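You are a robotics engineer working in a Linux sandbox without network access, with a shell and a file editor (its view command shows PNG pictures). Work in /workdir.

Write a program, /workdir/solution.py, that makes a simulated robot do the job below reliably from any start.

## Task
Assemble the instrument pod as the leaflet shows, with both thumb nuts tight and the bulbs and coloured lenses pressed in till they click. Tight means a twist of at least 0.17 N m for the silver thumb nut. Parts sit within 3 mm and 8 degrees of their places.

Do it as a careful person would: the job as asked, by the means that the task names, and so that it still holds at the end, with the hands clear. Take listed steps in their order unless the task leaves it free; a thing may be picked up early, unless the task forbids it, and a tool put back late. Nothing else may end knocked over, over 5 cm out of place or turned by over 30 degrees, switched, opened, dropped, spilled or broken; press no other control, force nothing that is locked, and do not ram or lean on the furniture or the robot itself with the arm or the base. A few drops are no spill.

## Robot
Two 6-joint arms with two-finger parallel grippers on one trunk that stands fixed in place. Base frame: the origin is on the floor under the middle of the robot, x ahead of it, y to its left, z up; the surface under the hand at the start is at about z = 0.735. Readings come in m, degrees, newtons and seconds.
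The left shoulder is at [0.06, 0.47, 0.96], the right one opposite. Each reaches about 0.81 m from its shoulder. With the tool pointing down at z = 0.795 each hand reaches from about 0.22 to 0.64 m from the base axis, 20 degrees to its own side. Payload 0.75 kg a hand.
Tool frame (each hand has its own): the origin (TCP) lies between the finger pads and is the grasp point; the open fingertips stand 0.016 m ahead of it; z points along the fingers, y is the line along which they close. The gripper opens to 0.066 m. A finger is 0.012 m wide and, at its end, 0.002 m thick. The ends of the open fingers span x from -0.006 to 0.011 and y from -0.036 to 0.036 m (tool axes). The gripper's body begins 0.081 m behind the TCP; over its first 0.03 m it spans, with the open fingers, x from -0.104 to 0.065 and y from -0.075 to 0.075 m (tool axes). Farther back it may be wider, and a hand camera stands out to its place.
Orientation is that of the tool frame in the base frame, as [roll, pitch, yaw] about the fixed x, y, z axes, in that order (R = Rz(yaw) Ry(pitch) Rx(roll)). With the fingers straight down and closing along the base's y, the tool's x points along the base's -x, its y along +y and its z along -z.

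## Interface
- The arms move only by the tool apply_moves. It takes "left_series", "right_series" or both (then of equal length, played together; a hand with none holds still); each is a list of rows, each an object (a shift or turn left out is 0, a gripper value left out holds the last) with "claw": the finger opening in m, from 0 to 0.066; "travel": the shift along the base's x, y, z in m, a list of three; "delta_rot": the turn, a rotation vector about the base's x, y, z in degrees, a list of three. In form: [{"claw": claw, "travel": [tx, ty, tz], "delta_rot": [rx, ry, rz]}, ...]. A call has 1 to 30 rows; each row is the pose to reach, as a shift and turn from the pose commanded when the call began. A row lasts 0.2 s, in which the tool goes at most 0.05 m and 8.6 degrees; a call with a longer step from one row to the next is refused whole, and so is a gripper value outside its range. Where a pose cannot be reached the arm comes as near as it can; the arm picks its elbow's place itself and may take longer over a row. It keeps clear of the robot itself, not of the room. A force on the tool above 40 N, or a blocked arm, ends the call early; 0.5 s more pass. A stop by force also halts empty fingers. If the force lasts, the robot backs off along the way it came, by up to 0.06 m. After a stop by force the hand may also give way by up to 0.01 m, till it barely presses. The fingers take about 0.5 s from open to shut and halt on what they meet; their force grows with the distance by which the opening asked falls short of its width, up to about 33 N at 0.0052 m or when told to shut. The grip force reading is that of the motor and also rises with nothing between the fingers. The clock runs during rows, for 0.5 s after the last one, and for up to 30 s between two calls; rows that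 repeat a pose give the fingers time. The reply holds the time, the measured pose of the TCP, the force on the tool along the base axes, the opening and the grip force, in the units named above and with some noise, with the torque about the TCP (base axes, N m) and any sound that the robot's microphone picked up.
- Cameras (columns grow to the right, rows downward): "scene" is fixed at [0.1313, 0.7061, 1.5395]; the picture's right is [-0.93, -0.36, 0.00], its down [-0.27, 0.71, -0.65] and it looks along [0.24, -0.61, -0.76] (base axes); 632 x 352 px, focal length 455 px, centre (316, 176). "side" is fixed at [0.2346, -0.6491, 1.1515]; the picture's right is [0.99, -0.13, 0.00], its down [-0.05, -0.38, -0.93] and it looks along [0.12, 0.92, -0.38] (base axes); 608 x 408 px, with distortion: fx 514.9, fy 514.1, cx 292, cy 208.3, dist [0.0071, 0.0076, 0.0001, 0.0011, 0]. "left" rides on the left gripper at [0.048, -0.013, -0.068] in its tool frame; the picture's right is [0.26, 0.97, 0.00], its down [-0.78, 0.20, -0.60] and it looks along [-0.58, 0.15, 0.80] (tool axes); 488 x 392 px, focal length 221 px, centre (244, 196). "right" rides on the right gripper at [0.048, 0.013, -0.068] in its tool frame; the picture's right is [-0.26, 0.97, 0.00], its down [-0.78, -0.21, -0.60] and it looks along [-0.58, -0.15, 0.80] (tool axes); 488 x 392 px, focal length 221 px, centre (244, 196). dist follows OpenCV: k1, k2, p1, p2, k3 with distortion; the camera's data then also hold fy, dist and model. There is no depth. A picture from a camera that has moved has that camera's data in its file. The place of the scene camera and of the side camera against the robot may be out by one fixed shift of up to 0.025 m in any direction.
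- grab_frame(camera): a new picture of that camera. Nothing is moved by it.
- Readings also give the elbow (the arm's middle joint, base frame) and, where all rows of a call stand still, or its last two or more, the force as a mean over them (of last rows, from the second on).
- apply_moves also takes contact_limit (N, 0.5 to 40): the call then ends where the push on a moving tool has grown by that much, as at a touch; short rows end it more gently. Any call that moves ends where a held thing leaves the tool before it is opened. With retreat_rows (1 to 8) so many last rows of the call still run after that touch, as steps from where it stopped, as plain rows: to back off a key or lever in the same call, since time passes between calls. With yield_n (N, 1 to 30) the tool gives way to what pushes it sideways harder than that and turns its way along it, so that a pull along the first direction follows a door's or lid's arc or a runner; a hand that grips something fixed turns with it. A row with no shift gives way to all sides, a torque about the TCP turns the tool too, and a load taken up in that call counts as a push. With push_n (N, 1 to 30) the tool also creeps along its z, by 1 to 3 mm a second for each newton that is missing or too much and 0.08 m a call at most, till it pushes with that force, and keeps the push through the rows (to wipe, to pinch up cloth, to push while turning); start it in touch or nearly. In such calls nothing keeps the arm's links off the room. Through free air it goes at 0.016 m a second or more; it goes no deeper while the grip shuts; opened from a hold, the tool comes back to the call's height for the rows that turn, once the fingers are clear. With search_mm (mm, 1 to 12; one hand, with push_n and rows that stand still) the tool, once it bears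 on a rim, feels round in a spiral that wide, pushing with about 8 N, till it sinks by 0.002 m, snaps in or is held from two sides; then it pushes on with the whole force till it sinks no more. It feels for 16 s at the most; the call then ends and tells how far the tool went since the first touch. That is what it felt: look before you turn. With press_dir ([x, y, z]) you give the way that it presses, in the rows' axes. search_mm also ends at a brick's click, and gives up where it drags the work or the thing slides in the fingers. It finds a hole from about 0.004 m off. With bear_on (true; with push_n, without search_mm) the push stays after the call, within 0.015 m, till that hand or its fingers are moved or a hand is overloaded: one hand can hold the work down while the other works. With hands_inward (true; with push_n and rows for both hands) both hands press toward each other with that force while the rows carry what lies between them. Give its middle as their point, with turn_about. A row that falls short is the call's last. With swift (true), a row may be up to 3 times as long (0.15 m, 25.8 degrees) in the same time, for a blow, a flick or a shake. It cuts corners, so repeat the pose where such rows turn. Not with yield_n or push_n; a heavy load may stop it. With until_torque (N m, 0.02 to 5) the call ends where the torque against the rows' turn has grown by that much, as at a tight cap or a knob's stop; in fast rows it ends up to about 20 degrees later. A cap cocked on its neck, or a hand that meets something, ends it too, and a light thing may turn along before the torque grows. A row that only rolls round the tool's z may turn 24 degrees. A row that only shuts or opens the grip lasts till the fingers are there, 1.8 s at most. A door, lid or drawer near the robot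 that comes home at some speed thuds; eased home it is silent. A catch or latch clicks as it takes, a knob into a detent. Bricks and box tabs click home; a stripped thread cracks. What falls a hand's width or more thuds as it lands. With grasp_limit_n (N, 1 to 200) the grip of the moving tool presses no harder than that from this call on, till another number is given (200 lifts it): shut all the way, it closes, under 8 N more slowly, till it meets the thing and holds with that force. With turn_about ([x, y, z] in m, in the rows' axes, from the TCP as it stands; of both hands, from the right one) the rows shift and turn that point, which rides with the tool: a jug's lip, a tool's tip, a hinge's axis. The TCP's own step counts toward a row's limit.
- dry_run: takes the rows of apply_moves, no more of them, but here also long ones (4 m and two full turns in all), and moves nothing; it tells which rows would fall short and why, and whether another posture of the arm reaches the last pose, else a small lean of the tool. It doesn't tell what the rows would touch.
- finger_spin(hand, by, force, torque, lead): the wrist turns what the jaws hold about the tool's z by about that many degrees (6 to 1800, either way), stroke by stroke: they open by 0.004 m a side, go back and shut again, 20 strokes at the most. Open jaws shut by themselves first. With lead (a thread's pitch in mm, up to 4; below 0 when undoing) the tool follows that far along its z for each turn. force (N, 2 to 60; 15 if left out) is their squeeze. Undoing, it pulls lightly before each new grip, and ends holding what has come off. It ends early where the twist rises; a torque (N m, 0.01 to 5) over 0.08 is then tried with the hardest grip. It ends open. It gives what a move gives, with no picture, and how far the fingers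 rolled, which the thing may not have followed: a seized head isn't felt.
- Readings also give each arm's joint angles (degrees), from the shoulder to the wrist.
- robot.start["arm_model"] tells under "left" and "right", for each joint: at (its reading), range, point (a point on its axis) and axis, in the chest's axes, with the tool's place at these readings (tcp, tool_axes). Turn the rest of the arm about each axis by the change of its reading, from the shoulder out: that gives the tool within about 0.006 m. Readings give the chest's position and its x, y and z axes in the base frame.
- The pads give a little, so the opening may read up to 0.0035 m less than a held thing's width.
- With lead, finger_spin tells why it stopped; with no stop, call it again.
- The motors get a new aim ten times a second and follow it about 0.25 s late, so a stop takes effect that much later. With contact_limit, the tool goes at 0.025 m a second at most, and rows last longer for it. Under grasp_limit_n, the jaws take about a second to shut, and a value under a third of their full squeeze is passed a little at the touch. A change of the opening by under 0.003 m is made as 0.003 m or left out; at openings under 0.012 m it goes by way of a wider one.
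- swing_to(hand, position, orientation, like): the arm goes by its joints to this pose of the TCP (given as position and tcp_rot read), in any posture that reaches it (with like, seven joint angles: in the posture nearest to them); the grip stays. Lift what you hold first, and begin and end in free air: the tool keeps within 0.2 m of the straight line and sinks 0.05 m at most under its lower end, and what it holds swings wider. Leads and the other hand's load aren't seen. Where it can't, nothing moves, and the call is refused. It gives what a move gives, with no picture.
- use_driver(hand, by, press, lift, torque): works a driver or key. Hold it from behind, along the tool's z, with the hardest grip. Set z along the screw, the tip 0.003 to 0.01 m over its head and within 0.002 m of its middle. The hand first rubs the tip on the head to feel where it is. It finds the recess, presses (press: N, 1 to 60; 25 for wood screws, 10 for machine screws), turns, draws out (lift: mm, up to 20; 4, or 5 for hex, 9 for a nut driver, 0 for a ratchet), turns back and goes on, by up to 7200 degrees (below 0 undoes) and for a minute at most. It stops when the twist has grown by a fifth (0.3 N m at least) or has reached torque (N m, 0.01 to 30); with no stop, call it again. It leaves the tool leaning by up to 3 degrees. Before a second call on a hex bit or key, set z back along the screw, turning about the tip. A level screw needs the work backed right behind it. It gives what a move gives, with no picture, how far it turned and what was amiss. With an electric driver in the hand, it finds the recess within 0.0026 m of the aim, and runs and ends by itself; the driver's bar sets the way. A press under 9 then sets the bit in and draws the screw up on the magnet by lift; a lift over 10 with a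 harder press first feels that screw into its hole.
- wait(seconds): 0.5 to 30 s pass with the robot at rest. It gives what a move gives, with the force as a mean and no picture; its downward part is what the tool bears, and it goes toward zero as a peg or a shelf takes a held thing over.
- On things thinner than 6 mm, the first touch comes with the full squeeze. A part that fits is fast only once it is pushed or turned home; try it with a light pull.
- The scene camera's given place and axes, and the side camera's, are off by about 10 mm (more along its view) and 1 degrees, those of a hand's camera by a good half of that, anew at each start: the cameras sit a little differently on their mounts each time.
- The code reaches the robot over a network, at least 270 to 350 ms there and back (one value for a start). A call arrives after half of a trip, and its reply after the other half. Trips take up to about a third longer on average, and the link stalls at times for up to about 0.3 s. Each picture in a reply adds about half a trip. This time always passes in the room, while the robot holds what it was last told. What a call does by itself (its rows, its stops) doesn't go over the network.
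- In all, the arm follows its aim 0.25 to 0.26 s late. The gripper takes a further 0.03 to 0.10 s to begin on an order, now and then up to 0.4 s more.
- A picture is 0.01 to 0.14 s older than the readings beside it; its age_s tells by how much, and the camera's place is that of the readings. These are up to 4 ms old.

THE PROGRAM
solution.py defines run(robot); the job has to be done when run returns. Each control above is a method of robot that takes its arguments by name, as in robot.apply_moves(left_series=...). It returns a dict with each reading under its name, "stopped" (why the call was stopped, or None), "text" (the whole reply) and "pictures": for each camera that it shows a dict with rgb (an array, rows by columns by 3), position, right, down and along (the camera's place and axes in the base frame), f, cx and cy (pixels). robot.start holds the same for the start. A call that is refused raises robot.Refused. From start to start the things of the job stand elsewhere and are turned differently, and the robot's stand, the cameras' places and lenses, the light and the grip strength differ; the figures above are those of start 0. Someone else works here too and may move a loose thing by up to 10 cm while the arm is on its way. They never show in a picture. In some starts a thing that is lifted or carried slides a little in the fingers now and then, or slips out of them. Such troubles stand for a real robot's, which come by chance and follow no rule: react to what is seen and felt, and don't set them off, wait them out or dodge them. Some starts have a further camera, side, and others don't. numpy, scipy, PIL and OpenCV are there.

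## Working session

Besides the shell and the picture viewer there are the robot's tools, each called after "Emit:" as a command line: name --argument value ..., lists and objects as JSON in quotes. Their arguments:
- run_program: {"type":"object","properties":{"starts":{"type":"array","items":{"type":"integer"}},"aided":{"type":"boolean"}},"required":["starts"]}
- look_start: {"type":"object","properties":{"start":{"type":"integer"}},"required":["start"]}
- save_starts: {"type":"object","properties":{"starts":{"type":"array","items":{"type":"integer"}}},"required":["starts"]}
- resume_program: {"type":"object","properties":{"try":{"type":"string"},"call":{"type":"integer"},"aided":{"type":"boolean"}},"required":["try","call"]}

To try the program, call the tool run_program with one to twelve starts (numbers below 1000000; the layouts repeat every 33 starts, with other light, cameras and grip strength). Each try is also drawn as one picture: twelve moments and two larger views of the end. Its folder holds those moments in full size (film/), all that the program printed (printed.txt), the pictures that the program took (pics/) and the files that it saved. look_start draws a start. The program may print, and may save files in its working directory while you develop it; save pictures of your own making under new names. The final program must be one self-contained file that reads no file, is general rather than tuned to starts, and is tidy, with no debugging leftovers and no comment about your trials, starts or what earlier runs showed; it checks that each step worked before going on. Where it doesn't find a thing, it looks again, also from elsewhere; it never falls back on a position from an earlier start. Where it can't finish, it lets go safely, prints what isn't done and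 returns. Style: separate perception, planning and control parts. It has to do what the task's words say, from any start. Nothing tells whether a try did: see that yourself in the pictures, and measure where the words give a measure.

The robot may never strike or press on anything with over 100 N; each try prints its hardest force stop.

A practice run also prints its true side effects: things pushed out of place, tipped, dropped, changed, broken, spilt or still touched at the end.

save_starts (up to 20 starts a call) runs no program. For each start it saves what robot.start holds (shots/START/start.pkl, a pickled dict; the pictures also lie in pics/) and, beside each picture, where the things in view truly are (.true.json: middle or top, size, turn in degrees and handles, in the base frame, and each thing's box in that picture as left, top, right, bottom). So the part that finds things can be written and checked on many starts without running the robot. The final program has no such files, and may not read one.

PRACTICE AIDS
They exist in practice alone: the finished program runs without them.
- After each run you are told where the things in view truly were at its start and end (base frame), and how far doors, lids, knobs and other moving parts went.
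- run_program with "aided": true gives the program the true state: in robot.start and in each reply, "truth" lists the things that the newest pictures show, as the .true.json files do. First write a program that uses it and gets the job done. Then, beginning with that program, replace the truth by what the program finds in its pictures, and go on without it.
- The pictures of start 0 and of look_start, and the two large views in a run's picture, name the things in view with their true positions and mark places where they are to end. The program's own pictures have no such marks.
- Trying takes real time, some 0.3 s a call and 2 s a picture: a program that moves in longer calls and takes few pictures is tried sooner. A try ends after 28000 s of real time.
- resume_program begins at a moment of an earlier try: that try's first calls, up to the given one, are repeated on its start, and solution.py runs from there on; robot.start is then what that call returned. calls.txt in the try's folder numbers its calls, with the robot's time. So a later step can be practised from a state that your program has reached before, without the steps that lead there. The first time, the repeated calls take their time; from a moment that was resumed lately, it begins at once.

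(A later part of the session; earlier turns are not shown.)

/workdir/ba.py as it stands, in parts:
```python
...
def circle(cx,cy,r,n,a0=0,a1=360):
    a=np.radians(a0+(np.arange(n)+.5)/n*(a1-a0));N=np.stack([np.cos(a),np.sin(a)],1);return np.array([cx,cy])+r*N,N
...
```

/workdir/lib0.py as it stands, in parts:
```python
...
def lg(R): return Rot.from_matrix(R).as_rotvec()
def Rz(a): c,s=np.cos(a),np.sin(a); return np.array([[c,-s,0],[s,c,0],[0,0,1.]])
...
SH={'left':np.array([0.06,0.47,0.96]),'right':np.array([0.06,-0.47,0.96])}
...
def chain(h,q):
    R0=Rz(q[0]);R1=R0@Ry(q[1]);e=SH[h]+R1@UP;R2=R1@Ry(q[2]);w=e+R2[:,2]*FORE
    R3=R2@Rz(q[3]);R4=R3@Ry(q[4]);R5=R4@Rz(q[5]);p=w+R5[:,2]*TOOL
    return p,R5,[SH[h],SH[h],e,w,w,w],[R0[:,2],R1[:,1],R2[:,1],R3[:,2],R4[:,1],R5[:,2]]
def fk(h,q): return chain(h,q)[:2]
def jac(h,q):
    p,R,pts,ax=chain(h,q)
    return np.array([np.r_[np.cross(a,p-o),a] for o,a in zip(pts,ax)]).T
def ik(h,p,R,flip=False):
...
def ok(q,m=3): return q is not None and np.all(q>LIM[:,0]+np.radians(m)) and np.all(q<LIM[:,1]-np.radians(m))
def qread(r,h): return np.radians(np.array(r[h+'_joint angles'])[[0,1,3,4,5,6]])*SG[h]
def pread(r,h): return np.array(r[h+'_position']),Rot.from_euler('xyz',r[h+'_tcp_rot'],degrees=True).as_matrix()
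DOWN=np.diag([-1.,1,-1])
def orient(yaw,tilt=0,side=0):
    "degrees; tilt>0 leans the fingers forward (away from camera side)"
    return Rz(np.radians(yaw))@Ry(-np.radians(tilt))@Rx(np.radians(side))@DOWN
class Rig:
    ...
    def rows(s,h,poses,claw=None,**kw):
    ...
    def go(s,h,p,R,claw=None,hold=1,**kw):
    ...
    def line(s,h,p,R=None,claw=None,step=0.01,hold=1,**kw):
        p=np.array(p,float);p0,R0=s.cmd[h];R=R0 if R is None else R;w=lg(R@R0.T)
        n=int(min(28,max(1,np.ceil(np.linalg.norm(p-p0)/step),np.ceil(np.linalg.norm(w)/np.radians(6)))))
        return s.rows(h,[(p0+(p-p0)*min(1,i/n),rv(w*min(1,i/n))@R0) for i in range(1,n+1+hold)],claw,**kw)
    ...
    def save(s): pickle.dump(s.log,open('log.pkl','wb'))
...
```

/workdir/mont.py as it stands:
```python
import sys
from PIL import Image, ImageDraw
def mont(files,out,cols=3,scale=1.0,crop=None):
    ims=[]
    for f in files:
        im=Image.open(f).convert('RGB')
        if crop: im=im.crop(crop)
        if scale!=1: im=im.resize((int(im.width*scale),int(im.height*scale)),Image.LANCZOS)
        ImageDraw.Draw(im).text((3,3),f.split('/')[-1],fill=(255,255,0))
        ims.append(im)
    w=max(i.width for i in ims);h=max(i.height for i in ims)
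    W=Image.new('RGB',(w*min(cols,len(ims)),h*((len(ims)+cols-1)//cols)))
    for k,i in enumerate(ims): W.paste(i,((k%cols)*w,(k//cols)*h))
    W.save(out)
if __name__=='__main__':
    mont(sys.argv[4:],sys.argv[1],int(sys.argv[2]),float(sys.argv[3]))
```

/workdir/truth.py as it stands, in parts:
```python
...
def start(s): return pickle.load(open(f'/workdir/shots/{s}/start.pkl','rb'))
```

Emit:
run_program --starts '[0]'

```text
start 0: the program ran to its end; ended at 190 s after 149 calls; force stops 0; side effects: none; picture: runs/005_start0/film.png
truly, at the start (base frame, m): black pod back middle [0.393, 0.125, 0.77], turned -91.0 degrees; speedometer middle [0.461, 0.448, 0.757], turned -1.0 degrees; fuel gauge middle [0.459, 0.367, 0.762], turned 37.0 degrees; teal pod fascia middle [0.51, 0.122, 0.759], turned -91.0 degrees; small panel bulb middle [0.281, 0.174, 0.751], turned -34.0 degrees; small panel bulb middle [0.306, 0.325, 0.751], turned -104.0 degrees; small panel bulb middle [0.29, 0.072, 0.751], turned -144.0 degrees; silver thumb nut middle [0.505, -0.04, 0.751], turned 147.0 degrees; silver thumb nut middle [0.525, -0.14, 0.751], turned 96.0 degrees; green warning lens middle [0.287, -0.117, 0.751], turned 159.0 degrees; blue warning lens middle [0.427, -0.079, 0.751], turned 65.0 degrees; red warning lens middle [0.567, -0.011, 0.741], turned -28.0 degrees; pod parts board middle [0.413, 0.124, 0.745], turned -91.0 degrees
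truly, at the end (base frame, m): black pod back middle [0.393, 0.125, 0.77], turned -91.0 degrees; speedometer middle [0.461, 0.448, 0.757], turned -1.0 degrees; fuel gauge middle [0.459, 0.367, 0.762], turned 37.0 degrees; teal pod fascia middle [0.51, 0.122, 0.759], turned -91.0 degrees; small panel bulb middle [0.281, 0.174, 0.751], turned -34.0 degrees; small panel bulb middle [0.306, 0.325, 0.751], turned -104.0 degrees; small panel bulb middle [0.29, 0.072, 0.751], turned -144.0 degrees; silver thumb nut middle [0.505, -0.04, 0.751], turned 147.0 degrees; silver thumb nut middle [0.525, -0.14, 0.751], turned 96.0 degrees; green warning lens middle [0.287, -0.117, 0.751], turned 159.0 degrees; blue warning lens middle [0.427, -0.079, 0.751], turned 65.0 degrees; red warning lens middle [0.567, -0.011, 0.741], turned -28.0 degrees; pod parts board middle [0.413, 0.124, 0.745], turned -91.0 degrees; pod leaflet middle [0.776, 0.159, 0.868], turned -86.0 degrees; yellow patch lead middle [0.564, -0.365, 0.737]
swing dt 1.6 [ 0.1  2.  -1.8] [ 0.135  0.322 -0.105  0.206  0.392 -0.677] []
swing dt 1.1 [-0.1  2.2 -2.1] [ 0.138  0.325 -0.042  0.215  0.326 -0.69 ] []
swing dt 1.2 [-5.9  3.6 -6.4] [-0.218  0.312  0.943  0.267  0.042 -0.665] []
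swing dt 1.1 [-5.4  3.2 -6.9] [-0.218  0.464  0.792  0.267  0.04  -0.665] []
swing dt 1.3 [-4.9  4.3 -8.4] [-0.173  0.524  0.881  0.265  0.032 -0.093] []
joint 0 1 err [-0.27 -0.3  -0.28] steps [0.  0.6 0.6 0.9 1.2 1.4 1.6 6.1 8.7 9. ]
joint 0 -1 err [0.28 0.35 0.31] steps [0.4 0.7 4.5 5.  5.  5.3 5.6 5.8 5.3 7.5]
joint 1 1 err [0.33 0.17 0.27] steps [-0.5  1.6  2.   4.2  5.7  7.9  7.8  4.8  5.3  4.6]
joint 1 -1 err [1.89 1.96 1.85] steps [0.2 2.7 2.9 5.2 5.  4.8 6.5 8.7 7.8 7.6]
joint 2 1 err [0.25 0.18 0.15] steps [4.9 5.9 6.4 6.5 7.7 7.6 8.  7.9 7.9 8.4]
joint 2 -1 err [0.73 0.54 0.44] steps [-1.4  5.3  7.  12.1 11.8 13.1 12.1 12.9 14.1 14.9]
joint 3 1 err [-0.24 -0.18 -0.18] steps [-0.   3.6  3.6  3.6  7.   7.   7.1  7.1 10.5 10.5]
joint 3 -1 err [0.06 0.46 0.48] steps [-0.  -0.  -0.   3.5  5.9  5.9  5.9  5.9  6.   6. ]
joint 4 1 err [-0.3  -0.08 -0.18] steps [ 2.7  1.6  5.9  8.1  6.6  6.8  6.8  6.9 14.  12.8]
joint 4 -1 err [ 0.12 -0.13 -0.15] steps [-0.3  6.3  6.6  6.6  6.5  6.5  6.   5.9  5.9 13.1]
joint 5 1 err [-0.1   0.08  0.29] steps [ 1.   1.   3.9  3.9  5.   7.9  7.9  8.9  8.9 11.8]
joint 5 -1 err [0.06 0.42 0.41] steps [-0.1 -0.1  1.9  2.   1.9  2.   4.   4.2  6.3  6.4]
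```

```bash
cd /workdir
cat >> lib0.py <<'E'
def qbest(r,h):
    q=qread(r,h);p,R=pread(r,h);e=np.array(r[h+'_elbow'])
    pp,RR,pts,ax=chain(h,q);J=jac(h,q);Je=np.zeros((3,6))
    for j in(0,1):Je[:,j]=np.cross(ax[j],pts[2]-pts[j])
    A=np.vstack([J[:3]/5e-5,J[3:]/6e-4,Je/7e-5,np.eye(6)/6e-4]);b=np.r_[(p-pp)/5e-5,lg(R@RR.T)/6e-4,(e-pts[2])/7e-5,np.zeros(6)]
    return q+np.linalg.lstsq(A,b,rcond=None)[0]
E
cat > solution.py <<'E'
import sys; sys.path.insert(0,'/workdir')
from lib0 import *
def run(robot):
    g=Rig(robot);rng=np.random.default_rng(int(robot.start['left_position'][0]*1e4));D=[]
    def swing(h,p,R):
        g.r=robot.swing_to(hand=h,position=list(map(float,p)),orientation=Rot.from_matrix(R).as_euler('xyz',degrees=True).tolist());g.cmd[h]=(np.array(p),R)
    try:
      for h in SH: g.go(h,[0.30,0.36*(1 if h=='left' else -1),1.0],DOWN)
      for h in SH:
        sg=1 if h=='left' else -1;n=0
        while n<7:
            p=np.array([rng.uniform(.28,.46),sg*rng.uniform(-.1,.35),.85]);az=np.degrees(np.arctan2(*(p-SH[h])[[1,0]]))
            R=Rz(np.radians(rng.uniform(-50,50)))@orient(az,rng.choice([0,0,45]));q=ik(h,p,R)
            if not ok(q,6) or q[2]<np.radians(25) or q[4]<.4: continue
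            n+=1;g.go(h,p,R);swing(h,p,R);D.append((h,'swing',q,qbest(g.r,h),None))
            for k in range(14):
                amp=np.radians([.6,1.6,1.2,.8,.8,.8])*rng.uniform(.3,1.3,6)*rng.choice([-1,1],6)
                q0=qbest(g.r,h);mid=q0-np.radians([0,1.1,.4,0,0,0]);u=mid+amp
                hold=int(rng.choice([1,2,4]))
                g.rows(h,[fk(h,mid)]+[fk(h,u)]*hold)
                D.append((h,hold,u,qbest(g.r,h),q0))
        g.go(h,[0.30,0.36*sg,1.0],DOWN)
    finally: pickle.dump(D,open('D.pkl','wb'))
E
```

```text
(no output)
```

Emit:
run_program --starts '[2,5,7,9]'

```text
start 2: the program ran to its end; ended at 373 s after 228 calls; force stops 0; side effects: none; picture: runs/006_start2/film.png
truly, at the start (base frame, m): black pod back middle [0.465, -0.03, 0.77], turned -90.0 degrees; speedometer middle [0.609, 0.159, 0.762], turned 66.0 degrees; fuel gauge middle [0.51, 0.263, 0.762], turned 115.0 degrees; teal pod fascia middle [0.582, -0.03, 0.759], turned -90.0 degrees; small panel bulb middle [0.359, 0.04, 0.751], turned 146.0 degrees; small panel bulb middle [0.348, 0.184, 0.751], turned 27.0 degrees; small panel bulb middle [0.398, -0.072, 0.751], turned 83.0 degrees; silver thumb nut middle [0.6, -0.208, 0.751], turned -113.0 degrees; silver thumb nut middle [0.55, -0.297, 0.751], turned -54.0 degrees; green warning lens middle [0.39, -0.227, 0.751], turned -167.0 degrees; blue warning lens middle [0.354, -0.159, 0.751], turned -91.0 degrees; red warning lens middle [0.642, -0.219, 0.741], turned -104.0 degrees; pod parts board middle [0.485, -0.03, 0.745], turned -90.0 degrees
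truly, at the end (base frame, m): black pod back middle [0.465, -0.03, 0.77], turned -90.0 degrees; speedometer middle [0.609, 0.159, 0.762], turned 66.0 degrees; fuel gauge middle [0.51, 0.263, 0.762], turned 115.0 degrees; teal pod fascia middle [0.582, -0.03, 0.759], turned -90.0 degrees; small panel bulb middle [0.359, 0.04, 0.751], turned 146.0 degrees; small panel bulb middle [0.348, 0.184, 0.751], turned 27.0 degrees; small panel bulb middle [0.398, -0.072, 0.751], turned 83.0 degrees; silver thumb nut middle [0.6, -0.208, 0.751], turned -113.0 degrees; silver thumb nut middle [0.55, -0.297, 0.751], turned -54.0 degrees; green warning lens middle [0.39, -0.227, 0.751], turned -167.0 degrees; blue warning lens middle [0.354, -0.159, 0.751], turned -91.0 degrees; red warning lens middle [0.642, -0.219, 0.741], turned -104.0 degrees; yellow patch lead middle [0.614, -0.515, 0.737]

start 5: the program ran to its end; ended at 368 s after 228 calls; force stops 0; side effects: none; picture: runs/006_start5/film.png
truly, at the start (base frame, m): black pod back middle [0.475, 0.182, 0.77], turned -88.0 degrees; speedometer middle [0.478, 0.418, 0.762], turned 173.0 degrees; fuel gauge middle [0.586, 0.348, 0.762], turned 16.0 degrees; teal pod fascia middle [0.592, 0.186, 0.759], turned -88.0 degrees; small panel bulb middle [0.36, 0.272, 0.751], turned -98.0 degrees; small panel bulb middle [0.357, 0.394, 0.751], turned 164.0 degrees; small panel bulb middle [0.373, 0.095, 0.751], turned 129.0 degrees; silver thumb nut middle [0.543, 0.04, 0.751], turned 146.0 degrees; silver thumb nut middle [0.59, -0.102, 0.751], turned -164.0 degrees; green warning lens middle [0.394, 0.032, 0.751], turned 98.0 degrees; blue warning lens middle [0.319, 0.004, 0.741], turned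 178.0 degrees; red warning lens middle [0.503, -0.008, 0.751], turned -142.0 degrees; pod parts board middle [0.495, 0.182, 0.745], turned -88.0 degrees
truly, at the end (base frame, m): black pod back middle [0.475, 0.182, 0.77], turned -88.0 degrees; speedometer middle [0.478, 0.418, 0.762], turned 173.0 degrees; fuel gauge middle [0.586, 0.348, 0.762], turned 16.0 degrees; teal pod fascia middle [0.592, 0.186, 0.759], turned -88.0 degrees; small panel bulb middle [0.36, 0.272, 0.751], turned -98.0 degrees; small panel bulb middle [0.357, 0.394, 0.751], turned 164.0 degrees; small panel bulb middle [0.373, 0.095, 0.751], turned 129.0 degrees; silver thumb nut middle [0.543, 0.04, 0.751], turned 146.0 degrees; silver thumb nut middle [0.59, -0.102, 0.751], turned -164.0 degrees; green warning lens middle [0.394, 0.032, 0.751], turned 98.0 degrees; blue warning lens middle [0.319, 0.004, 0.741], turned 178.0 degrees; red warning lens middle [0.503, -0.008, 0.751], turned -142.0 degrees; pod parts board middle [0.495, 0.182, 0.745], turned -88.0 degrees; yellow patch lead middle [0.614, -0.315, 0.737]; red patch lead middle [0.614, -0.445, 0.737]

start 7: the program ran to its end; ended at 379 s after 230 calls; force stops 0; side effects: none; picture: runs/006_start7/film.png
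truly, at the start (base frame, m): black pod back middle [0.368, 0.108, 0.77], turned -89.0 degrees; speedometer middle [0.413, 0.359, 0.762], turned -113.0 degrees; fuel gauge middle [0.429, 0.431, 0.752], turned 85.0 degrees; teal pod fascia middle [0.485, 0.109, 0.759], turned -89.0 degrees; small panel bulb middle [0.259, 0.395, 0.751], turned -162.0 degrees; small panel bulb middle [0.299, 0.156, 0.751], turned -141.0 degrees; small panel bulb middle [0.258, 0.073, 0.751], turned -105.0 degrees; silver thumb nut middle [0.422, -0.042, 0.751], turned -135.0 degrees; silver thumb nut middle [0.548, -0.086, 0.748], turned 87.0 degrees; green warning lens middle [0.395, -0.143, 0.751], turned -89.0 degrees; blue warning lens middle [0.323, -0.203, 0.741], turned 6.0 degrees; red warning lens middle [0.563, 0.079, 0.741], turned -14.0 degrees; pod parts board middle [0.388, 0.108, 0.745], turned -89.0 degrees; yellow patch lead middle [0.514, -0.365, 0.737]; yellow plug middle [0.609, -0.329, 0.741], turned -90.0 degrees; pod leaflet middle [0.718, 0.156, 0.868], turned -84.0 degrees
truly, at the end (base frame, m): black pod back middle [0.376, 0.168, 0.77], turned -83.0 degrees; speedometer middle [0.413, 0.359, 0.762], turned -113.0 degrees; fuel gauge middle [0.429, 0.431, 0.752], turned 85.0 degrees; teal pod fascia middle [0.485, 0.109, 0.759], turned -89.0 degrees; small panel bulb middle [0.259, 0.395, 0.751], turned -162.0 degrees; small panel bulb middle [0.299, 0.156, 0.751], turned -141.0 degrees; small panel bulb middle [0.258, 0.073, 0.751], turned -105.0 degrees; silver thumb nut middle [0.422, -0.042, 0.751], turned -135.0 degrees; silver thumb nut middle [0.548, -0.086, 0.748], turned 87.0 degrees; green warning lens middle [0.395, -0.143, 0.751], turned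 -89.0 degrees; blue warning lens middle [0.323, -0.203, 0.741], turned 6.0 degrees; red warning lens middle [0.563, 0.079, 0.741], turned -14.0 degrees; yellow patch lead middle [0.514, -0.365, 0.737]; red patch lead middle [0.514, -0.495, 0.737]; pod parts board middle [0.388, 0.108, 0.745], turned -89.0 degrees; yellow plug middle [0.609, -0.329, 0.741], turned -90.0 degrees

start 9: the program ran to its end; ended at 367 s after 228 calls; force stops 0; side effects: none; picture: runs/006_start9/film.png
truly, at the start (base frame, m): black pod back middle [0.415, -0.08, 0.77], turned -90.0 degrees; speedometer middle [0.433, 0.191, 0.762], turned 13.0 degrees; fuel gauge middle [0.535, 0.104, 0.762], turned 76.0 degrees; teal pod fascia middle [0.532, -0.08, 0.759], turned -90.0 degrees; small panel bulb middle [0.293, -0.018, 0.751], turned -121.0 degrees; small panel bulb middle [0.321, 0.05, 0.751], turned -56.0 degrees; small panel bulb middle [0.336, 0.229, 0.741], turned -153.0 degrees; silver thumb nut middle [0.432, -0.26, 0.751], turned -110.0 degrees; silver thumb nut middle [0.547, -0.294, 0.751], turned 102.0 degrees; green warning lens middle [0.296, -0.276, 0.751], turned -141.0 degrees; blue warning lens middle [0.484, -0.353, 0.751], turned -16.0 degrees; red warning lens middle [0.495, -0.254, 0.751], turned 83.0 degrees; pod parts board middle [0.435, -0.08, 0.745], turned -90.0 degrees; pod leaflet middle [0.755, -0.03, 0.868], turned -108.0 degrees
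truly, at the end (base frame, m): black pod back middle [0.415, -0.08, 0.77], turned -90.0 degrees; speedometer middle [0.433, 0.191, 0.762], turned 13.0 degrees; fuel gauge middle [0.536, 0.104, 0.762], turned 76.0 degrees; teal pod fascia middle [0.532, -0.08, 0.759], turned -90.0 degrees; small panel bulb middle [0.293, -0.017, 0.751], turned -36.0 degrees; small panel bulb middle [0.321, 0.05, 0.751], turned -143.0 degrees; small panel bulb middle [0.336, 0.229, 0.741], turned -153.0 degrees; silver thumb nut middle [0.432, -0.26, 0.751], turned -110.0 degrees; silver thumb nut middle [0.547, -0.294, 0.751], turned 102.0 degrees; green warning lens middle [0.296, -0.276, 0.752], turned -52.0 degrees; blue warning lens middle [0.484, -0.353, 0.752], turned -105.0 degrees; red warning lens middle [0.495, -0.254, 0.752], turned -1.0 degrees; pod parts board middle [0.435, -0.08, 0.745], turned -90.0 degrees; orange work shirt middle [0.639, 0.445, 0.781], its own corners (two of the hem, then the upper outer ends) [[0.599, 0.485, 0.737], [0.533, 0.41, 0.737], [0.655, 0.385, 0.736], [0.563, 0.551, 0.736]], the middle of its top edge [0.64, 0.447, 0.737], 12% lying open; yellow patch lead middle [0.564, -0.565, 0.737]
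```

```bash
cd /workdir
ls runs/006_start7/film runs/006_start9/film | tr '\n' ' '; python3 mont.py v/a.png 3 1 $(ls runs/006_start7/film/*.png | sed -n '1p;6p;12p') $(ls runs/006_start9/film/*.png | sed -n '1p;6p;12p')
cat > an4.py <<'E'
from lib0 import *
rows=[]
for s in (2,5,7,9):
    D=pickle.load(open(f'runs/006_start{s}/D.pkl','rb'));g=-1
    for h,hold,u,q,q0 in D:
        if hold=='swing': g+=1;continue
        p,R,pts,ax=chain(h,q);f=lambda j,x:np.dot(np.cross(x-pts[j],[0,0,-1.]),ax[j])
        rows.append((s,h,g,hold,np.degrees(u),np.degrees(q),np.degrees(q0),[f(1,pts[2]),f(1,pts[3]),f(1,p),f(2,pts[3]),f(2,p),f(3,p),f(4,p)]))
U,Q,Q0,LV=[np.array([r[k] for r in rows]) for k in(4,5,6,7)];H=np.array([r[3] for r in rows])
import cv2
W=np.full((800,1500,3),255,np.uint8)
for j in range(6):
    ox,oy=(j%3)*500+250,(j//3)*400+200
    cv2.line(W,(ox-240,oy),(ox+240,oy),(0,0,0));cv2.line(W,(ox,oy-190),(ox,oy+190),(0,0,0))
    sc=90 if j==1 else 130 if j==2 else 200
    for k in range(-6,7): cv2.line(W,(int(ox+k*.5*sc),oy-4),(int(ox+k*.5*sc),oy+4),(0,0,0)) if abs(k*.5*sc)<245 else 0
    for u,q,q0,hh in zip(U[:,j],Q[:,j],Q0[:,j],H):
        cv2.circle(W,(int(ox+(u-q0+[0,1.1,.4,0,0,0][j])*sc),int(oy-(q-q0)*sc)),1,{1:(255,0,0),2:(0,160,0),4:(0,0,255)}[hh],-1)
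cv2.imwrite('v/b.png',W)
feat={0:[],1:[0,1],2:[3,4],3:[5],4:[6],5:[]}
for j in range(6):
    mv=Q[:,j]-Q0[:,j];i=abs(mv)>.2;s=np.sign(mv)
    X=np.c_[np.ones(len(s)),s,s/H,mv/H,LV[:,feat[j]],LV[:,feat[j]]*s[:,None]][i];y=(Q-U)[i,j]
    c=np.linalg.lstsq(X,y,rcond=None)[0];r=y-X@c
    key=np.array([hash((r_[0],r_[1]))%1000 for r_ in rows])[i];r2=r.copy()
    per=[]
    for k in set(key):
        per.append(round(float(np.mean(r[key==k]*s[i][key==k])),2))
        for sg in(1,-1): m=(key==k)&(s[i]==sg);r2[m]-=r[m].mean()
    print(j,i.sum(),c.round(2),'rms',r.std().round(3),r2.std().round(3),per)
E
python3 an4.py
```

```text
runs/006_start7/film: 00_0s.png 01_26s.png 02_48s.png 03_72s.png 04_96s.png 05_115s.png 06_144s.png 07_170s.png 08_212s.png 09_264s.png 10_309s.png 11_379s.png  runs/006_start9/film: 00_0s.png 01_26s.png 02_45s.png 03_68s.png 04_93s.png 05_114s.png 06_144s.png 07_171s.png 08_214s.png 09_264s.png 10_310s.png 11_367s.png 0 362 [-0.   -0.21 -0.37  0.86] rms 0.105 0.099 [-0.01, 0.05, -0.05, 0.04, -0.03, -0.02, -0.01, 0.0]
1 581 [ 0.08 -0.09 -0.12  0.06  1.66  1.53 -0.52 -1.02] rms 0.212 0.208 [0.01, -0.04, -0.01, 0.05, -0.01, -0.05, 0.01, 0.03]
2 617 [ 0.09 -0.48 -0.43  0.49  0.82  0.73  0.57  0.11] rms 0.212 0.208 [-0.04, 0.04, -0.04, 0.04, -0.05, 0.01, -0.01, 0.05]
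3 670 [-0.01 -0.04 -0.43  0.67  2.35 -0.32] rms 0.236 0.23 [0.0, -0.04, -0.02, -0.0, -0.02, 0.1, -0.04, 0.02]
4 693 [ 0.03 -0.05 -0.37  0.56  1.87  0.13] rms 0.177 0.175 [-0.01, 0.0, 0.02, -0.02, -0.01, 0.0, -0.02, 0.02]
5 573 [ 0.01 -0.15 -0.53  0.97] rms 0.262 0.255 [0.04, -0.04, -0.04, 0.02, -0.04, 0.08, -0.01, -0.0]
```

View /workdir/v/a.png

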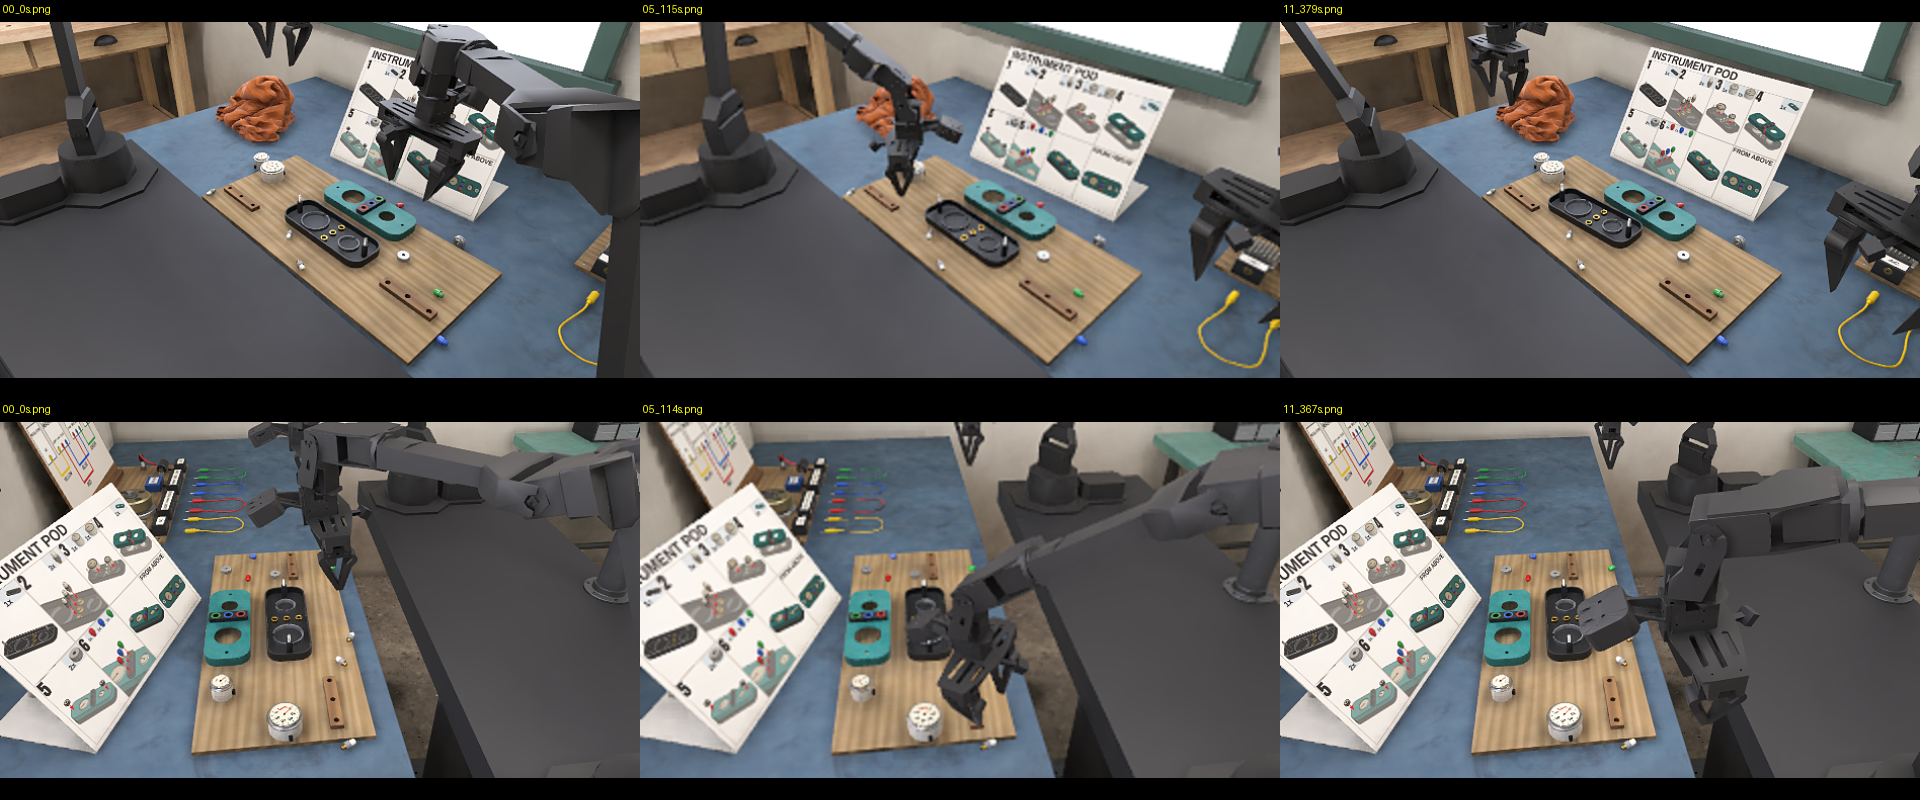

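View /workdir/v/b.png

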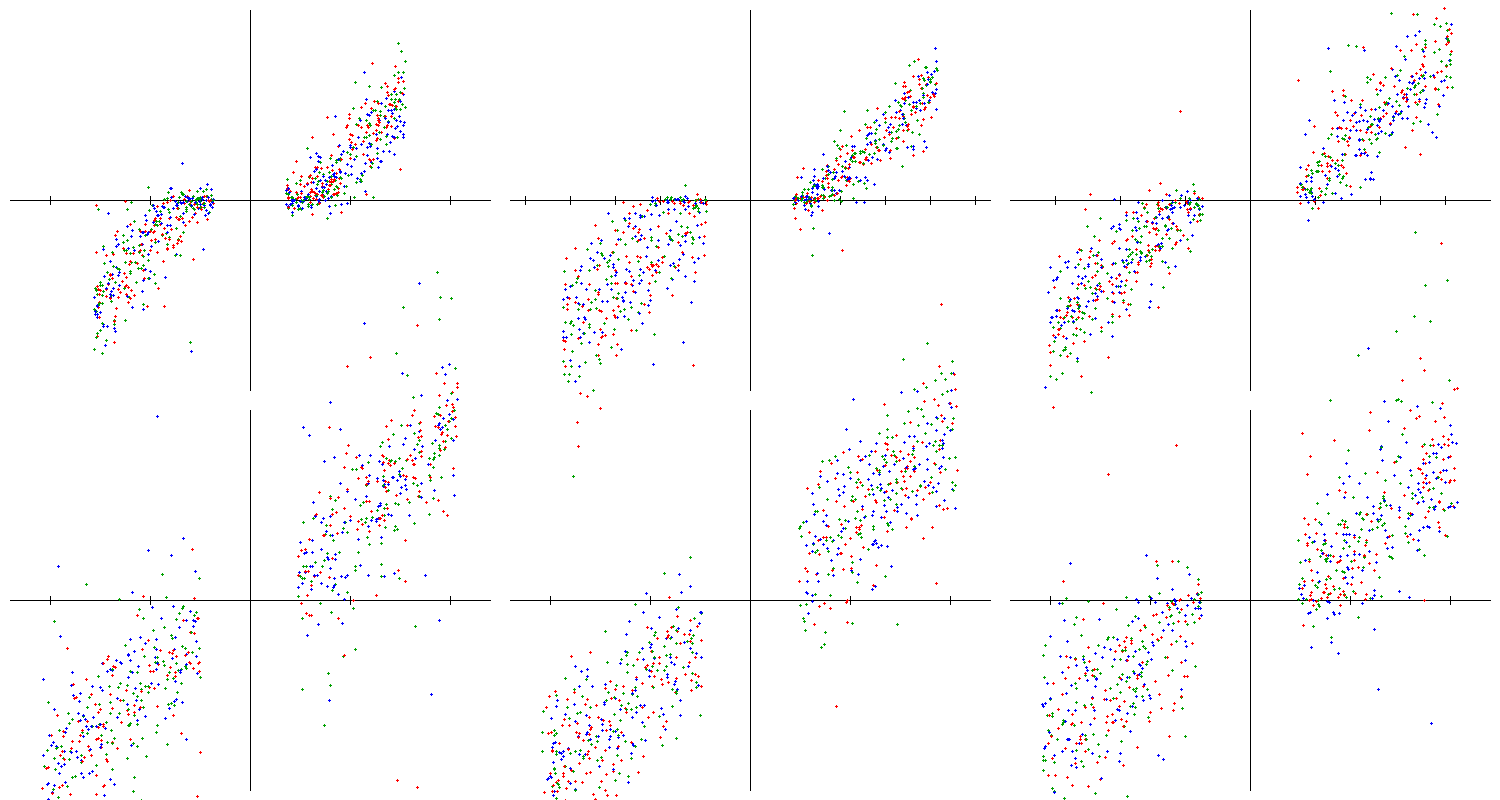

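```bash
cd /workdir; cat > an5.py <<'E'
from lib0 import *
from scipy.optimize import least_squares
rows=[]
for s in (2,5,7,9):
    D=pickle.load(open(f'runs/006_start{s}/D.pkl','rb'));g=-1
    for h,hold,u,q,q0 in D:
        if hold=='swing': g+=1;k=0;continue
        k+=1
        p,R,pts,ax=chain(h,q);f=lambda j,x:np.dot(np.cross(x-pts[j],[0,0,-1.]),ax[j])
        rows.append((s,h,g,hold,np.degrees(u),np.degrees(q),np.degrees(q0),[f(1,pts[2]),f(1,pts[3]),f(1,p),f(2,pts[3]),f(2,p),f(3,p),f(4,p)],jac(h,q),k))
U,Q,Q0,LV,J,K=[np.array([r[k] for r in rows]) for k in(4,5,6,7,8,9)];H=np.array([r[3] for r in rows])
def pred(x):
    z=np.zeros(len(U));s=np.c_[z,x[0]*LV[:,0]+x[1]*LV[:,1],x[2]*LV[:,3],x[3]*LV[:,5],x[4]*LV[:,6],z]
    d=x[5:11]+np.c_[z,x[11]*LV[:,1],x[12]*LV[:,3],z,z,z]
    return np.clip(Q0,U+s-d,U+s+d)
S=least_squares(lambda x:(pred(x)-Q).ravel(),np.r_[2,1.4,1.5,2,2,.3,.5,.3,.15,.15,.3,.5,.5],loss='soft_l1',f_scale=.1)
print(S.x);E=Q-pred(S.x);print('rms',E.std(0));print(np.corrcoef(E.T))
C=np.einsum('nij,nj->ni',J,np.radians(E));print('cart mm',C[:,:3].std(0)*1000,np.degrees(C[:,3:].std(0)))
print('by k',np.array([E[K==k].std(0) for k in(1,2,3,5,8,11,14)]))
print('by hold',np.array([E[H==k].std(0) for k in(1,2,4)]))
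i=np.nonzero(K>2)[0];print('autocorr',[round(np.corrcoef(E[i,j],E[i-1,j])[0,1],2) for j in range(6)],[round(np.corrcoef(E[i,j],E[i-2,j])[0,1],2) for j in range(6)])
X=np.c_[U-Q0,np.ones(len(U))];c=np.linalg.lstsq(X,E,rcond=None)[0];print(c.T,(E-X@c).std(0))
for k in range(14): print(H[k],(U-Q0)[k].round(2),(Q-Q0)[k].round(2),E[k].round(2))
E
python3 an5.py
```

```text
[ 1.63   1.764  2.016  3.459  1.949  0.28   0.098  0.44   0.115  0.105  0.258  1.365 -0.115]
rms [0.122 0.161 0.23  0.268 0.203 0.283]
[[ 1.    -0.038 -0.007  0.066 -0.154  0.143]
 [-0.038  1.    -0.564  0.022  0.396 -0.079]
 [-0.007 -0.564  1.     0.084 -0.612 -0.003]
 [ 0.066  0.022  0.084  1.    -0.108 -0.75 ]
 [-0.154  0.396 -0.612 -0.108  1.     0.018]
 [ 0.143 -0.079 -0.003 -0.75   0.018  1.   ]]
cart mm [0.828 0.812 1.046] [0.17  0.158 0.174]
by k [[0.123 0.149 0.22  0.271 0.192 0.277]
 [0.101 0.146 0.21  0.258 0.2   0.242]
 [0.107 0.164 0.272 0.277 0.198 0.257]
 [0.121 0.19  0.278 0.329 0.211 0.32 ]
 [0.143 0.155 0.238 0.268 0.205 0.265]
 [0.105 0.132 0.212 0.261 0.172 0.33 ]
 [0.105 0.182 0.249 0.221 0.2   0.215]]
by hold [[0.13  0.166 0.236 0.293 0.194 0.289]
 [0.122 0.147 0.218 0.255 0.214 0.292]
 [0.114 0.167 0.235 0.254 0.199 0.264]]
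autocorr [np.float64(0.27), np.float64(0.34), np.float64(0.27), np.float64(0.15), np.float64(0.09), np.float64(0.18)] [np.float64(0.12), np.float64(0.25), np.float64(0.17), np.float64(0.05), np.float64(0.04), np.float64(0.13)]
[[ 0.012 -0.002 -0.006  0.007  0.004  0.005 -0.009]
 [-0.002 -0.004 -0.001  0.002 -0.009 -0.007 -0.011]
 [ 0.003  0.027  0.004 -0.003  0.03   0.018  0.037]
 [ 0.008  0.007  0.005  0.007  0.001 -0.     0.005]
 [-0.005 -0.015 -0.008  0.012 -0.004 -0.013  0.008]
 [ 0.018 -0.011  0.009 -0.006  0.011  0.004  0.005]] [0.122 0.16  0.226 0.268 0.202 0.282]
1 [ 0.35 -2.49  0.68 -0.92 -0.3   0.62] [-0.01 -1.29  0.58 -0.66 -0.15  0.02] [-0.08  0.13 -0.12  0.14  0.04 -0.34]
2 [ 0.45 -0.42 -1.76 -0.94 -0.33  0.92] [ 0.2  -0.07 -0.94 -0.73 -0.34  0.56] [ 0.03 -0.07 -0.04  0.08 -0.12 -0.1 ]
4 [-0.76 -2.31 -1.16  0.69 -0.99  0.47] [-0.68 -1.15 -0.44  0.8  -0.75  0.04] [-0.2   0.09 -0.15  0.22  0.1  -0.17]
4 [-0.75 -2.21  0.09 -0.62 -0.99 -0.35] [-0.45 -0.93 -0.01 -0.45 -0.66 -0.  ] [ 0.01  0.24 -0.15  0.05  0.19  0.1 ]
2 [ 0.43  0.78 -0.01 -0.34 -0.71  0.65] [ 0.1   0.72  0.12 -0.04 -0.46  0.11] [-0.05 -0.16  0.09  0.17  0.11 -0.28]
1 [-0.22 -1.68  0.41 -0.74 -0.92 -0.49] [-0.08 -0.65  0.34 -0.32 -0.57 -0.21] [-0.08 -0.02 -0.11  0.29  0.21  0.02]
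4 [ 0.24  0.46 -1.19 -0.81  0.37 -0.35] [ 0.01  0.46 -0.43 -0.61  0.45 -0.18] [ 0.01 -0.1  -0.11  0.07  0.15 -0.09]
4 [-0.51 -1.97  0.88 -0.56  0.75  0.87] [-0.53 -1.07  1.2  -0.08  0.7  -0.  ] [-0.3  -0.13  0.28  0.36  0.03 -0.62]
1 [ 0.26 -2.3   0.25  0.6  -0.81 -0.85] [ 0.04 -1.37  0.24  0.72 -0.35 -0.72] [ 0.04 -0.08 -0.06  0.22  0.32 -0.12]
1 [ 0.56 -1.71  0.42  0.64  0.62  0.99] [ 0.28 -0.7   0.53  0.47  0.63  0.71] [ 0.    0.02  0.07 -0.07  0.09 -0.02]
4 [-0.38 -2.58 -1.75  0.47 -0.49  0.84] [-0.23 -1.73 -0.76  0.66 -0.36  0.48] [-0.13 -0.13  0.1   0.3  -0.03 -0.1 ]
2 [-0.53 -0.17 -1.63 -0.48 -0.59 -0.61] [-0.52 -0.   -0.68 -0.15 -0.55 -0.98] [-0.27 -0.    0.06  0.21 -0.13 -0.63]
2 [-0.41 -3.   -0.76  0.91  0.73  0.45] [-0.05 -1.96 -0.11  0.78  0.69  0.61] [ 0.08  0.09 -0.11 -0.01 -0.01  0.43]
4 [ 0.56  0.89 -1.55  0.52 -0.44  0.47] [ 0.46  1.08 -0.67 -0.   -0.42  0.38] [ 0.19  0.14 -0.02 -0.4  -0.16  0.16]
```

```bash
cd /workdir; cat >> an5.py <<'E'
print('---')
PU=np.array([fk(r[1],np.radians(r[4]))[0] for r in rows])*1000
mv=(abs(Q-Q0)>.1)[:,:3].all(1);print(mv.sum())
for ax in range(3):
    Ds=1/np.linspace(.15,1.2,4000);pw=np.array([abs(np.mean(C[mv,ax]*1000*np.exp(2j*np.pi*PU[mv,ax]/d))) for d in Ds])
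    print(ax,Ds[pw.argmax()],pw.max(),np.median(pw),np.percentile(C[mv,ax]*1000,[1,10,25,50,75,90,99]))
step=np.linalg.norm(np.einsum('nij,nj->ni',J,np.radians(U-Q0+[0,1.1,.4,0,0,0]))[:,:3],axis=1)*1000
for a,b in((0,8),(8,12),(12,17),(17,50)):
    m=(step>a)&(step<b);print(a,b,m.sum(),C[m,:3].std(0)*1000,np.degrees(C[m,3:].std(0)))
for s in(2,5,7,9):
    m=np.array([r[0]==s for r in rows]);print(s,C[m,:3].std(0)*1000,np.degrees(C[m,3:].std(0)))
L=pickle.load(open('runs/005_start0/log.pkl','rb'))
for k in list(range(66,77))+list(range(88,99))+list(range(110,121)):
    e=L[k];p,R=pread(e['r'],'left');print(k,((e['cmd'][0]-L[66]['cmd'][0])*1000).round(1),((p-e['cmd'][0])*1000).round(1),np.degrees(lg(R@e['cmd'][1].T)).round(2),np.degrees(qbest(e['r'],'left')).round(2))
E
python3 an5.py | sed -n '/---/,$p'
```

```text
---
338
0 1.6449682236070833 0.13213320498614312 0.03940202584485638 [-2.158 -1.303 -0.691 -0.122  0.355  0.791  1.713]
1 0.8665128221796081 0.11712062045666988 0.03638898937942109 [-1.918 -1.006 -0.58  -0.026  0.533  0.969  1.869]
2 1.7613636363636362 0.14365178010470198 0.05113715047380704 [-2.084 -1.178 -0.539 -0.111  0.427  0.826  1.77 ]
0 8 164 [0.745 0.696 0.784] [0.17  0.162 0.172]
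8 12 210 [0.763 0.775 0.915] [0.145 0.16  0.166]
12 17 206 [0.804 0.875 1.223] [0.18  0.157 0.17 ]
17 50 204 [0.961 0.862 1.139] [0.181 0.151 0.188]
2 [0.8   0.772 0.79 ] [0.161 0.155 0.175]
5 [0.564 0.568 0.729] [0.132 0.138 0.147]
7 [0.987 0.992 1.106] [0.184 0.163 0.189]
9 [0.889 0.854 1.388] [0.194 0.17  0.182]
66 [0. 0. 0.] [ -4.4   4.8 -12.8] [1.31 1.51 0.36] [-46.56  34.64  84.51   0.72  62.84  -6.79]
67 [0.2 0.2 0. ] [ -4.6   4.5 -12.6] [1.25 1.58 0.41] [-46.56  34.63  84.49   0.72  62.87  -6.79]
68 [0.5 0.4 0. ] [ -4.    5.2 -12.4] [1.35 1.37 0.25] [-46.55  34.61  84.5    1.07  62.89  -6.77]
69 [0.7 0.6 0. ] [ -4.2   5.  -12.3] [1.29 1.43 0.3 ] [-46.55  34.61  84.49   1.05  62.9   -6.71]
70 [0.9 0.8 0. ] [ -4.4   4.6 -12.2] [1.23 1.5  0.35] [-46.55  34.61  84.47   1.05  62.9   -6.71]
71 [1.1 1.  0. ] [ -3.9   4.8 -11.9] [1.4  1.36 0.19] [-46.57  34.59  84.42   1.36  62.94  -6.69]
72 [1.4 1.3 0. ] [ -4.1   4.6 -11.9] [1.34 1.43 0.24] [-46.57  34.59  84.42   1.36  62.94  -6.69]
73 [1.6 1.5 0. ] [ -4.4   4.4 -11.8] [1.21 1.42 0.28] [-46.57  34.58  84.42   1.36  62.93  -6.69]
74 [1.8 1.7 0.1] [ -4.6   4.3 -11.8] [1.15 1.48 0.33] [-46.56  34.58  84.43   1.37  62.94  -6.69]
75 [2.  1.9 0.1] [ -3.9   4.6 -12. ] [1.33 1.34 0.08] [-46.58  34.59  84.43   1.74  62.88  -6.58]
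76 [2.3 2.1 0.1] [ -4.    4.4 -11.9] [1.26 1.41 0.12] [-46.57  34.59  84.42   1.74  62.89  -6.58]
88 [-4.7  0.4  0. ] [ -2.4   3.5 -10.7] [0.92 0.81 0.09] [-46.63  34.39  84.52   0.04  63.34  -6.72]
89 [-4.8  0.6  0. ] [ -2.5   3.8 -10.7] [0.99 0.91 0.09] [-46.63  34.39  84.53   0.08  63.48  -6.73]
90 [-5.   0.8  0. ] [ -2.8   4.3 -11.6] [1.07 0.86 0.09] [-46.63  34.39  84.73   0.12  63.39  -6.74]
91 [-5.2  1.   0. ] [ -4.    5.4 -11.4] [1.27 1.11 0.09] [-46.64  34.37  84.75   0.1   63.89  -6.74]
92 [-5.4  1.2  0. ] [ -3.8   5.2 -11.4] [1.35 1.07 0.09] [-46.65  34.37  84.73   0.13  63.94  -6.75]
93 [-5.6  1.4  0. ] [ -3.7   4.9 -11.3] [1.23 0.94 0.09] [-46.65  34.36  84.73   0.13  63.92  -6.75]
94 [-5.8  1.6  0. ] [ -3.5   4.6 -11.2] [1.17 0.89 0.09] [-46.65  34.36  84.7    0.13  63.97  -6.75]
95 [-6.   1.8  0.1] [ -3.3   4.4 -11.2] [1.11 0.83 0.09] [-46.65  34.36  84.7    0.13  63.97  -6.75]
96 [-6.2  2.   0.1] [ -3.1   4.2 -11.1] [1.05 0.78 0.09] [-46.65  34.36  84.69   0.13  63.99  -6.75]
97 [-6.4  2.2  0.1] [ -3.4   5.2 -11. ] [1.32 1.1  0.08] [-46.62  34.37  84.66   0.18  64.4   -6.74]
98 [-6.6  2.5  0.1] [ -3.    4.9 -10.9] [1.19 0.97 0.08] [-46.62  34.37  84.64   0.19  64.36  -6.74]
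110 [-2.3 -2.1 -0. ] [ -3.7   4.6 -10.9] [0.99 1.13 0.3 ] [-46.59  34.34  84.67  -0.14  62.59  -5.56]
111 [-2.3 -2.1 -0. ] [ -3.7   4.6 -10.8] [0.99 1.13 0.3 ] [-46.54  34.29  84.71  -0.23  62.56  -5.46]
112 [-2.3 -2.1 -0. ] [ -3.7   4.6 -10.8] [0.99 1.13 0.4 ] [-46.54  34.29  84.71  -0.23  62.56  -5.46]
113 [-2.3 -2.1 -0. ] [ -3.7   4.6 -10.8] [0.99 1.13 0.2 ] [-46.54  34.29  84.71  -0.23  62.56  -5.17]
114 [-2.3 -2.1 -0. ] [ -3.7   4.6 -10.7] [0.99 1.12 0.3 ] [-46.54  34.29  84.7   -0.23  62.57  -5.17]
115 [-2.3 -2.1 -0. ] [ -3.6   4.6 -10.7] [0.99 1.12 0.3 ] [-46.53  34.29  84.69  -0.22  62.57  -5.06]
116 [-2.3 -2.1 -0. ] [ -3.6   4.6 -10.6] [1.   1.12 0.1 ] [-46.53  34.29  84.69  -0.22  62.58  -4.77]
117 [-2.3 -2.1 -0. ] [ -3.6   4.6 -10.6] [1.   1.12 0.2 ] [-46.53  34.29  84.69  -0.22  62.58  -4.77]
118 [-2.3 -2.1 -0. ] [ -3.6   4.6 -10.6] [1.   1.12 0.2 ] [-46.53  34.29  84.69  -0.22  62.58  -4.67]
119 [-2.3 -2.1 -0. ] [ -3.5   4.6 -10.6] [1.   1.12 0.3 ] [-46.52  34.28  84.7   -0.22  62.54  -4.61]
120 [-2.3 -2.1 -0. ] [ -3.5   4.6 -10.6] [0.93 1.18 0.2 ] [-46.51  34.28  84.7   -0.26  62.53  -4.4 ]
```

```bash
cd /workdir; cat > solution.py <<'E'
import sys; sys.path.insert(0,'/workdir')
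from lib0 import *
def run(robot):
    g=Rig(robot);h='left';D=[]
    def swing(h,p,R):
        g.r=robot.swing_to(hand=h,position=list(map(float,p)),orientation=Rot.from_matrix(R).as_euler('xyz',degrees=True).tolist());g.cmd[h]=(np.array(p),R)
    try:
        g.go('right',[.3,-.36,1.],DOWN)
        p=np.array([.36,.12,.88]);R=orient(-45);g.go(h,p,R);swing(h,p,R);q=ik(h,p,R)
        for A,n in[(0,1),(.5,1),(1,1),(2,1),(4,1),(8,1),(16,1),(2,4),(4,4),(8,4),(16,4),(4,16),(16,16)]:
            Q=[];F=[]
            for k in range(10):
                q1=q.copy();q1[0]+=A/460*(1 if k%2==0 else -1)
                g.rows(h,[fk(h,q+(q1-q)*min(1,(i+1)/n)) for i in range(n+2)]);q=q1
                Q.append(np.degrees(qbest(g.r,h)));f=np.array(g.r['left_mean force']);F.append(Rz(-q[0])@f)
            Q=np.array(Q);F=np.array(F)
            print(A,n,'dq rms',np.sqrt(((Q[2:]-Q[:-2])**2).mean(0)/2).round(3),'dF',np.sqrt(((F[2:]-F[:-2])**2).mean(0)/2).round(2),'waist',np.diff(Q[:,0])[:4].round(2))
    finally: g.save()
E
```

```text
(no output)
```

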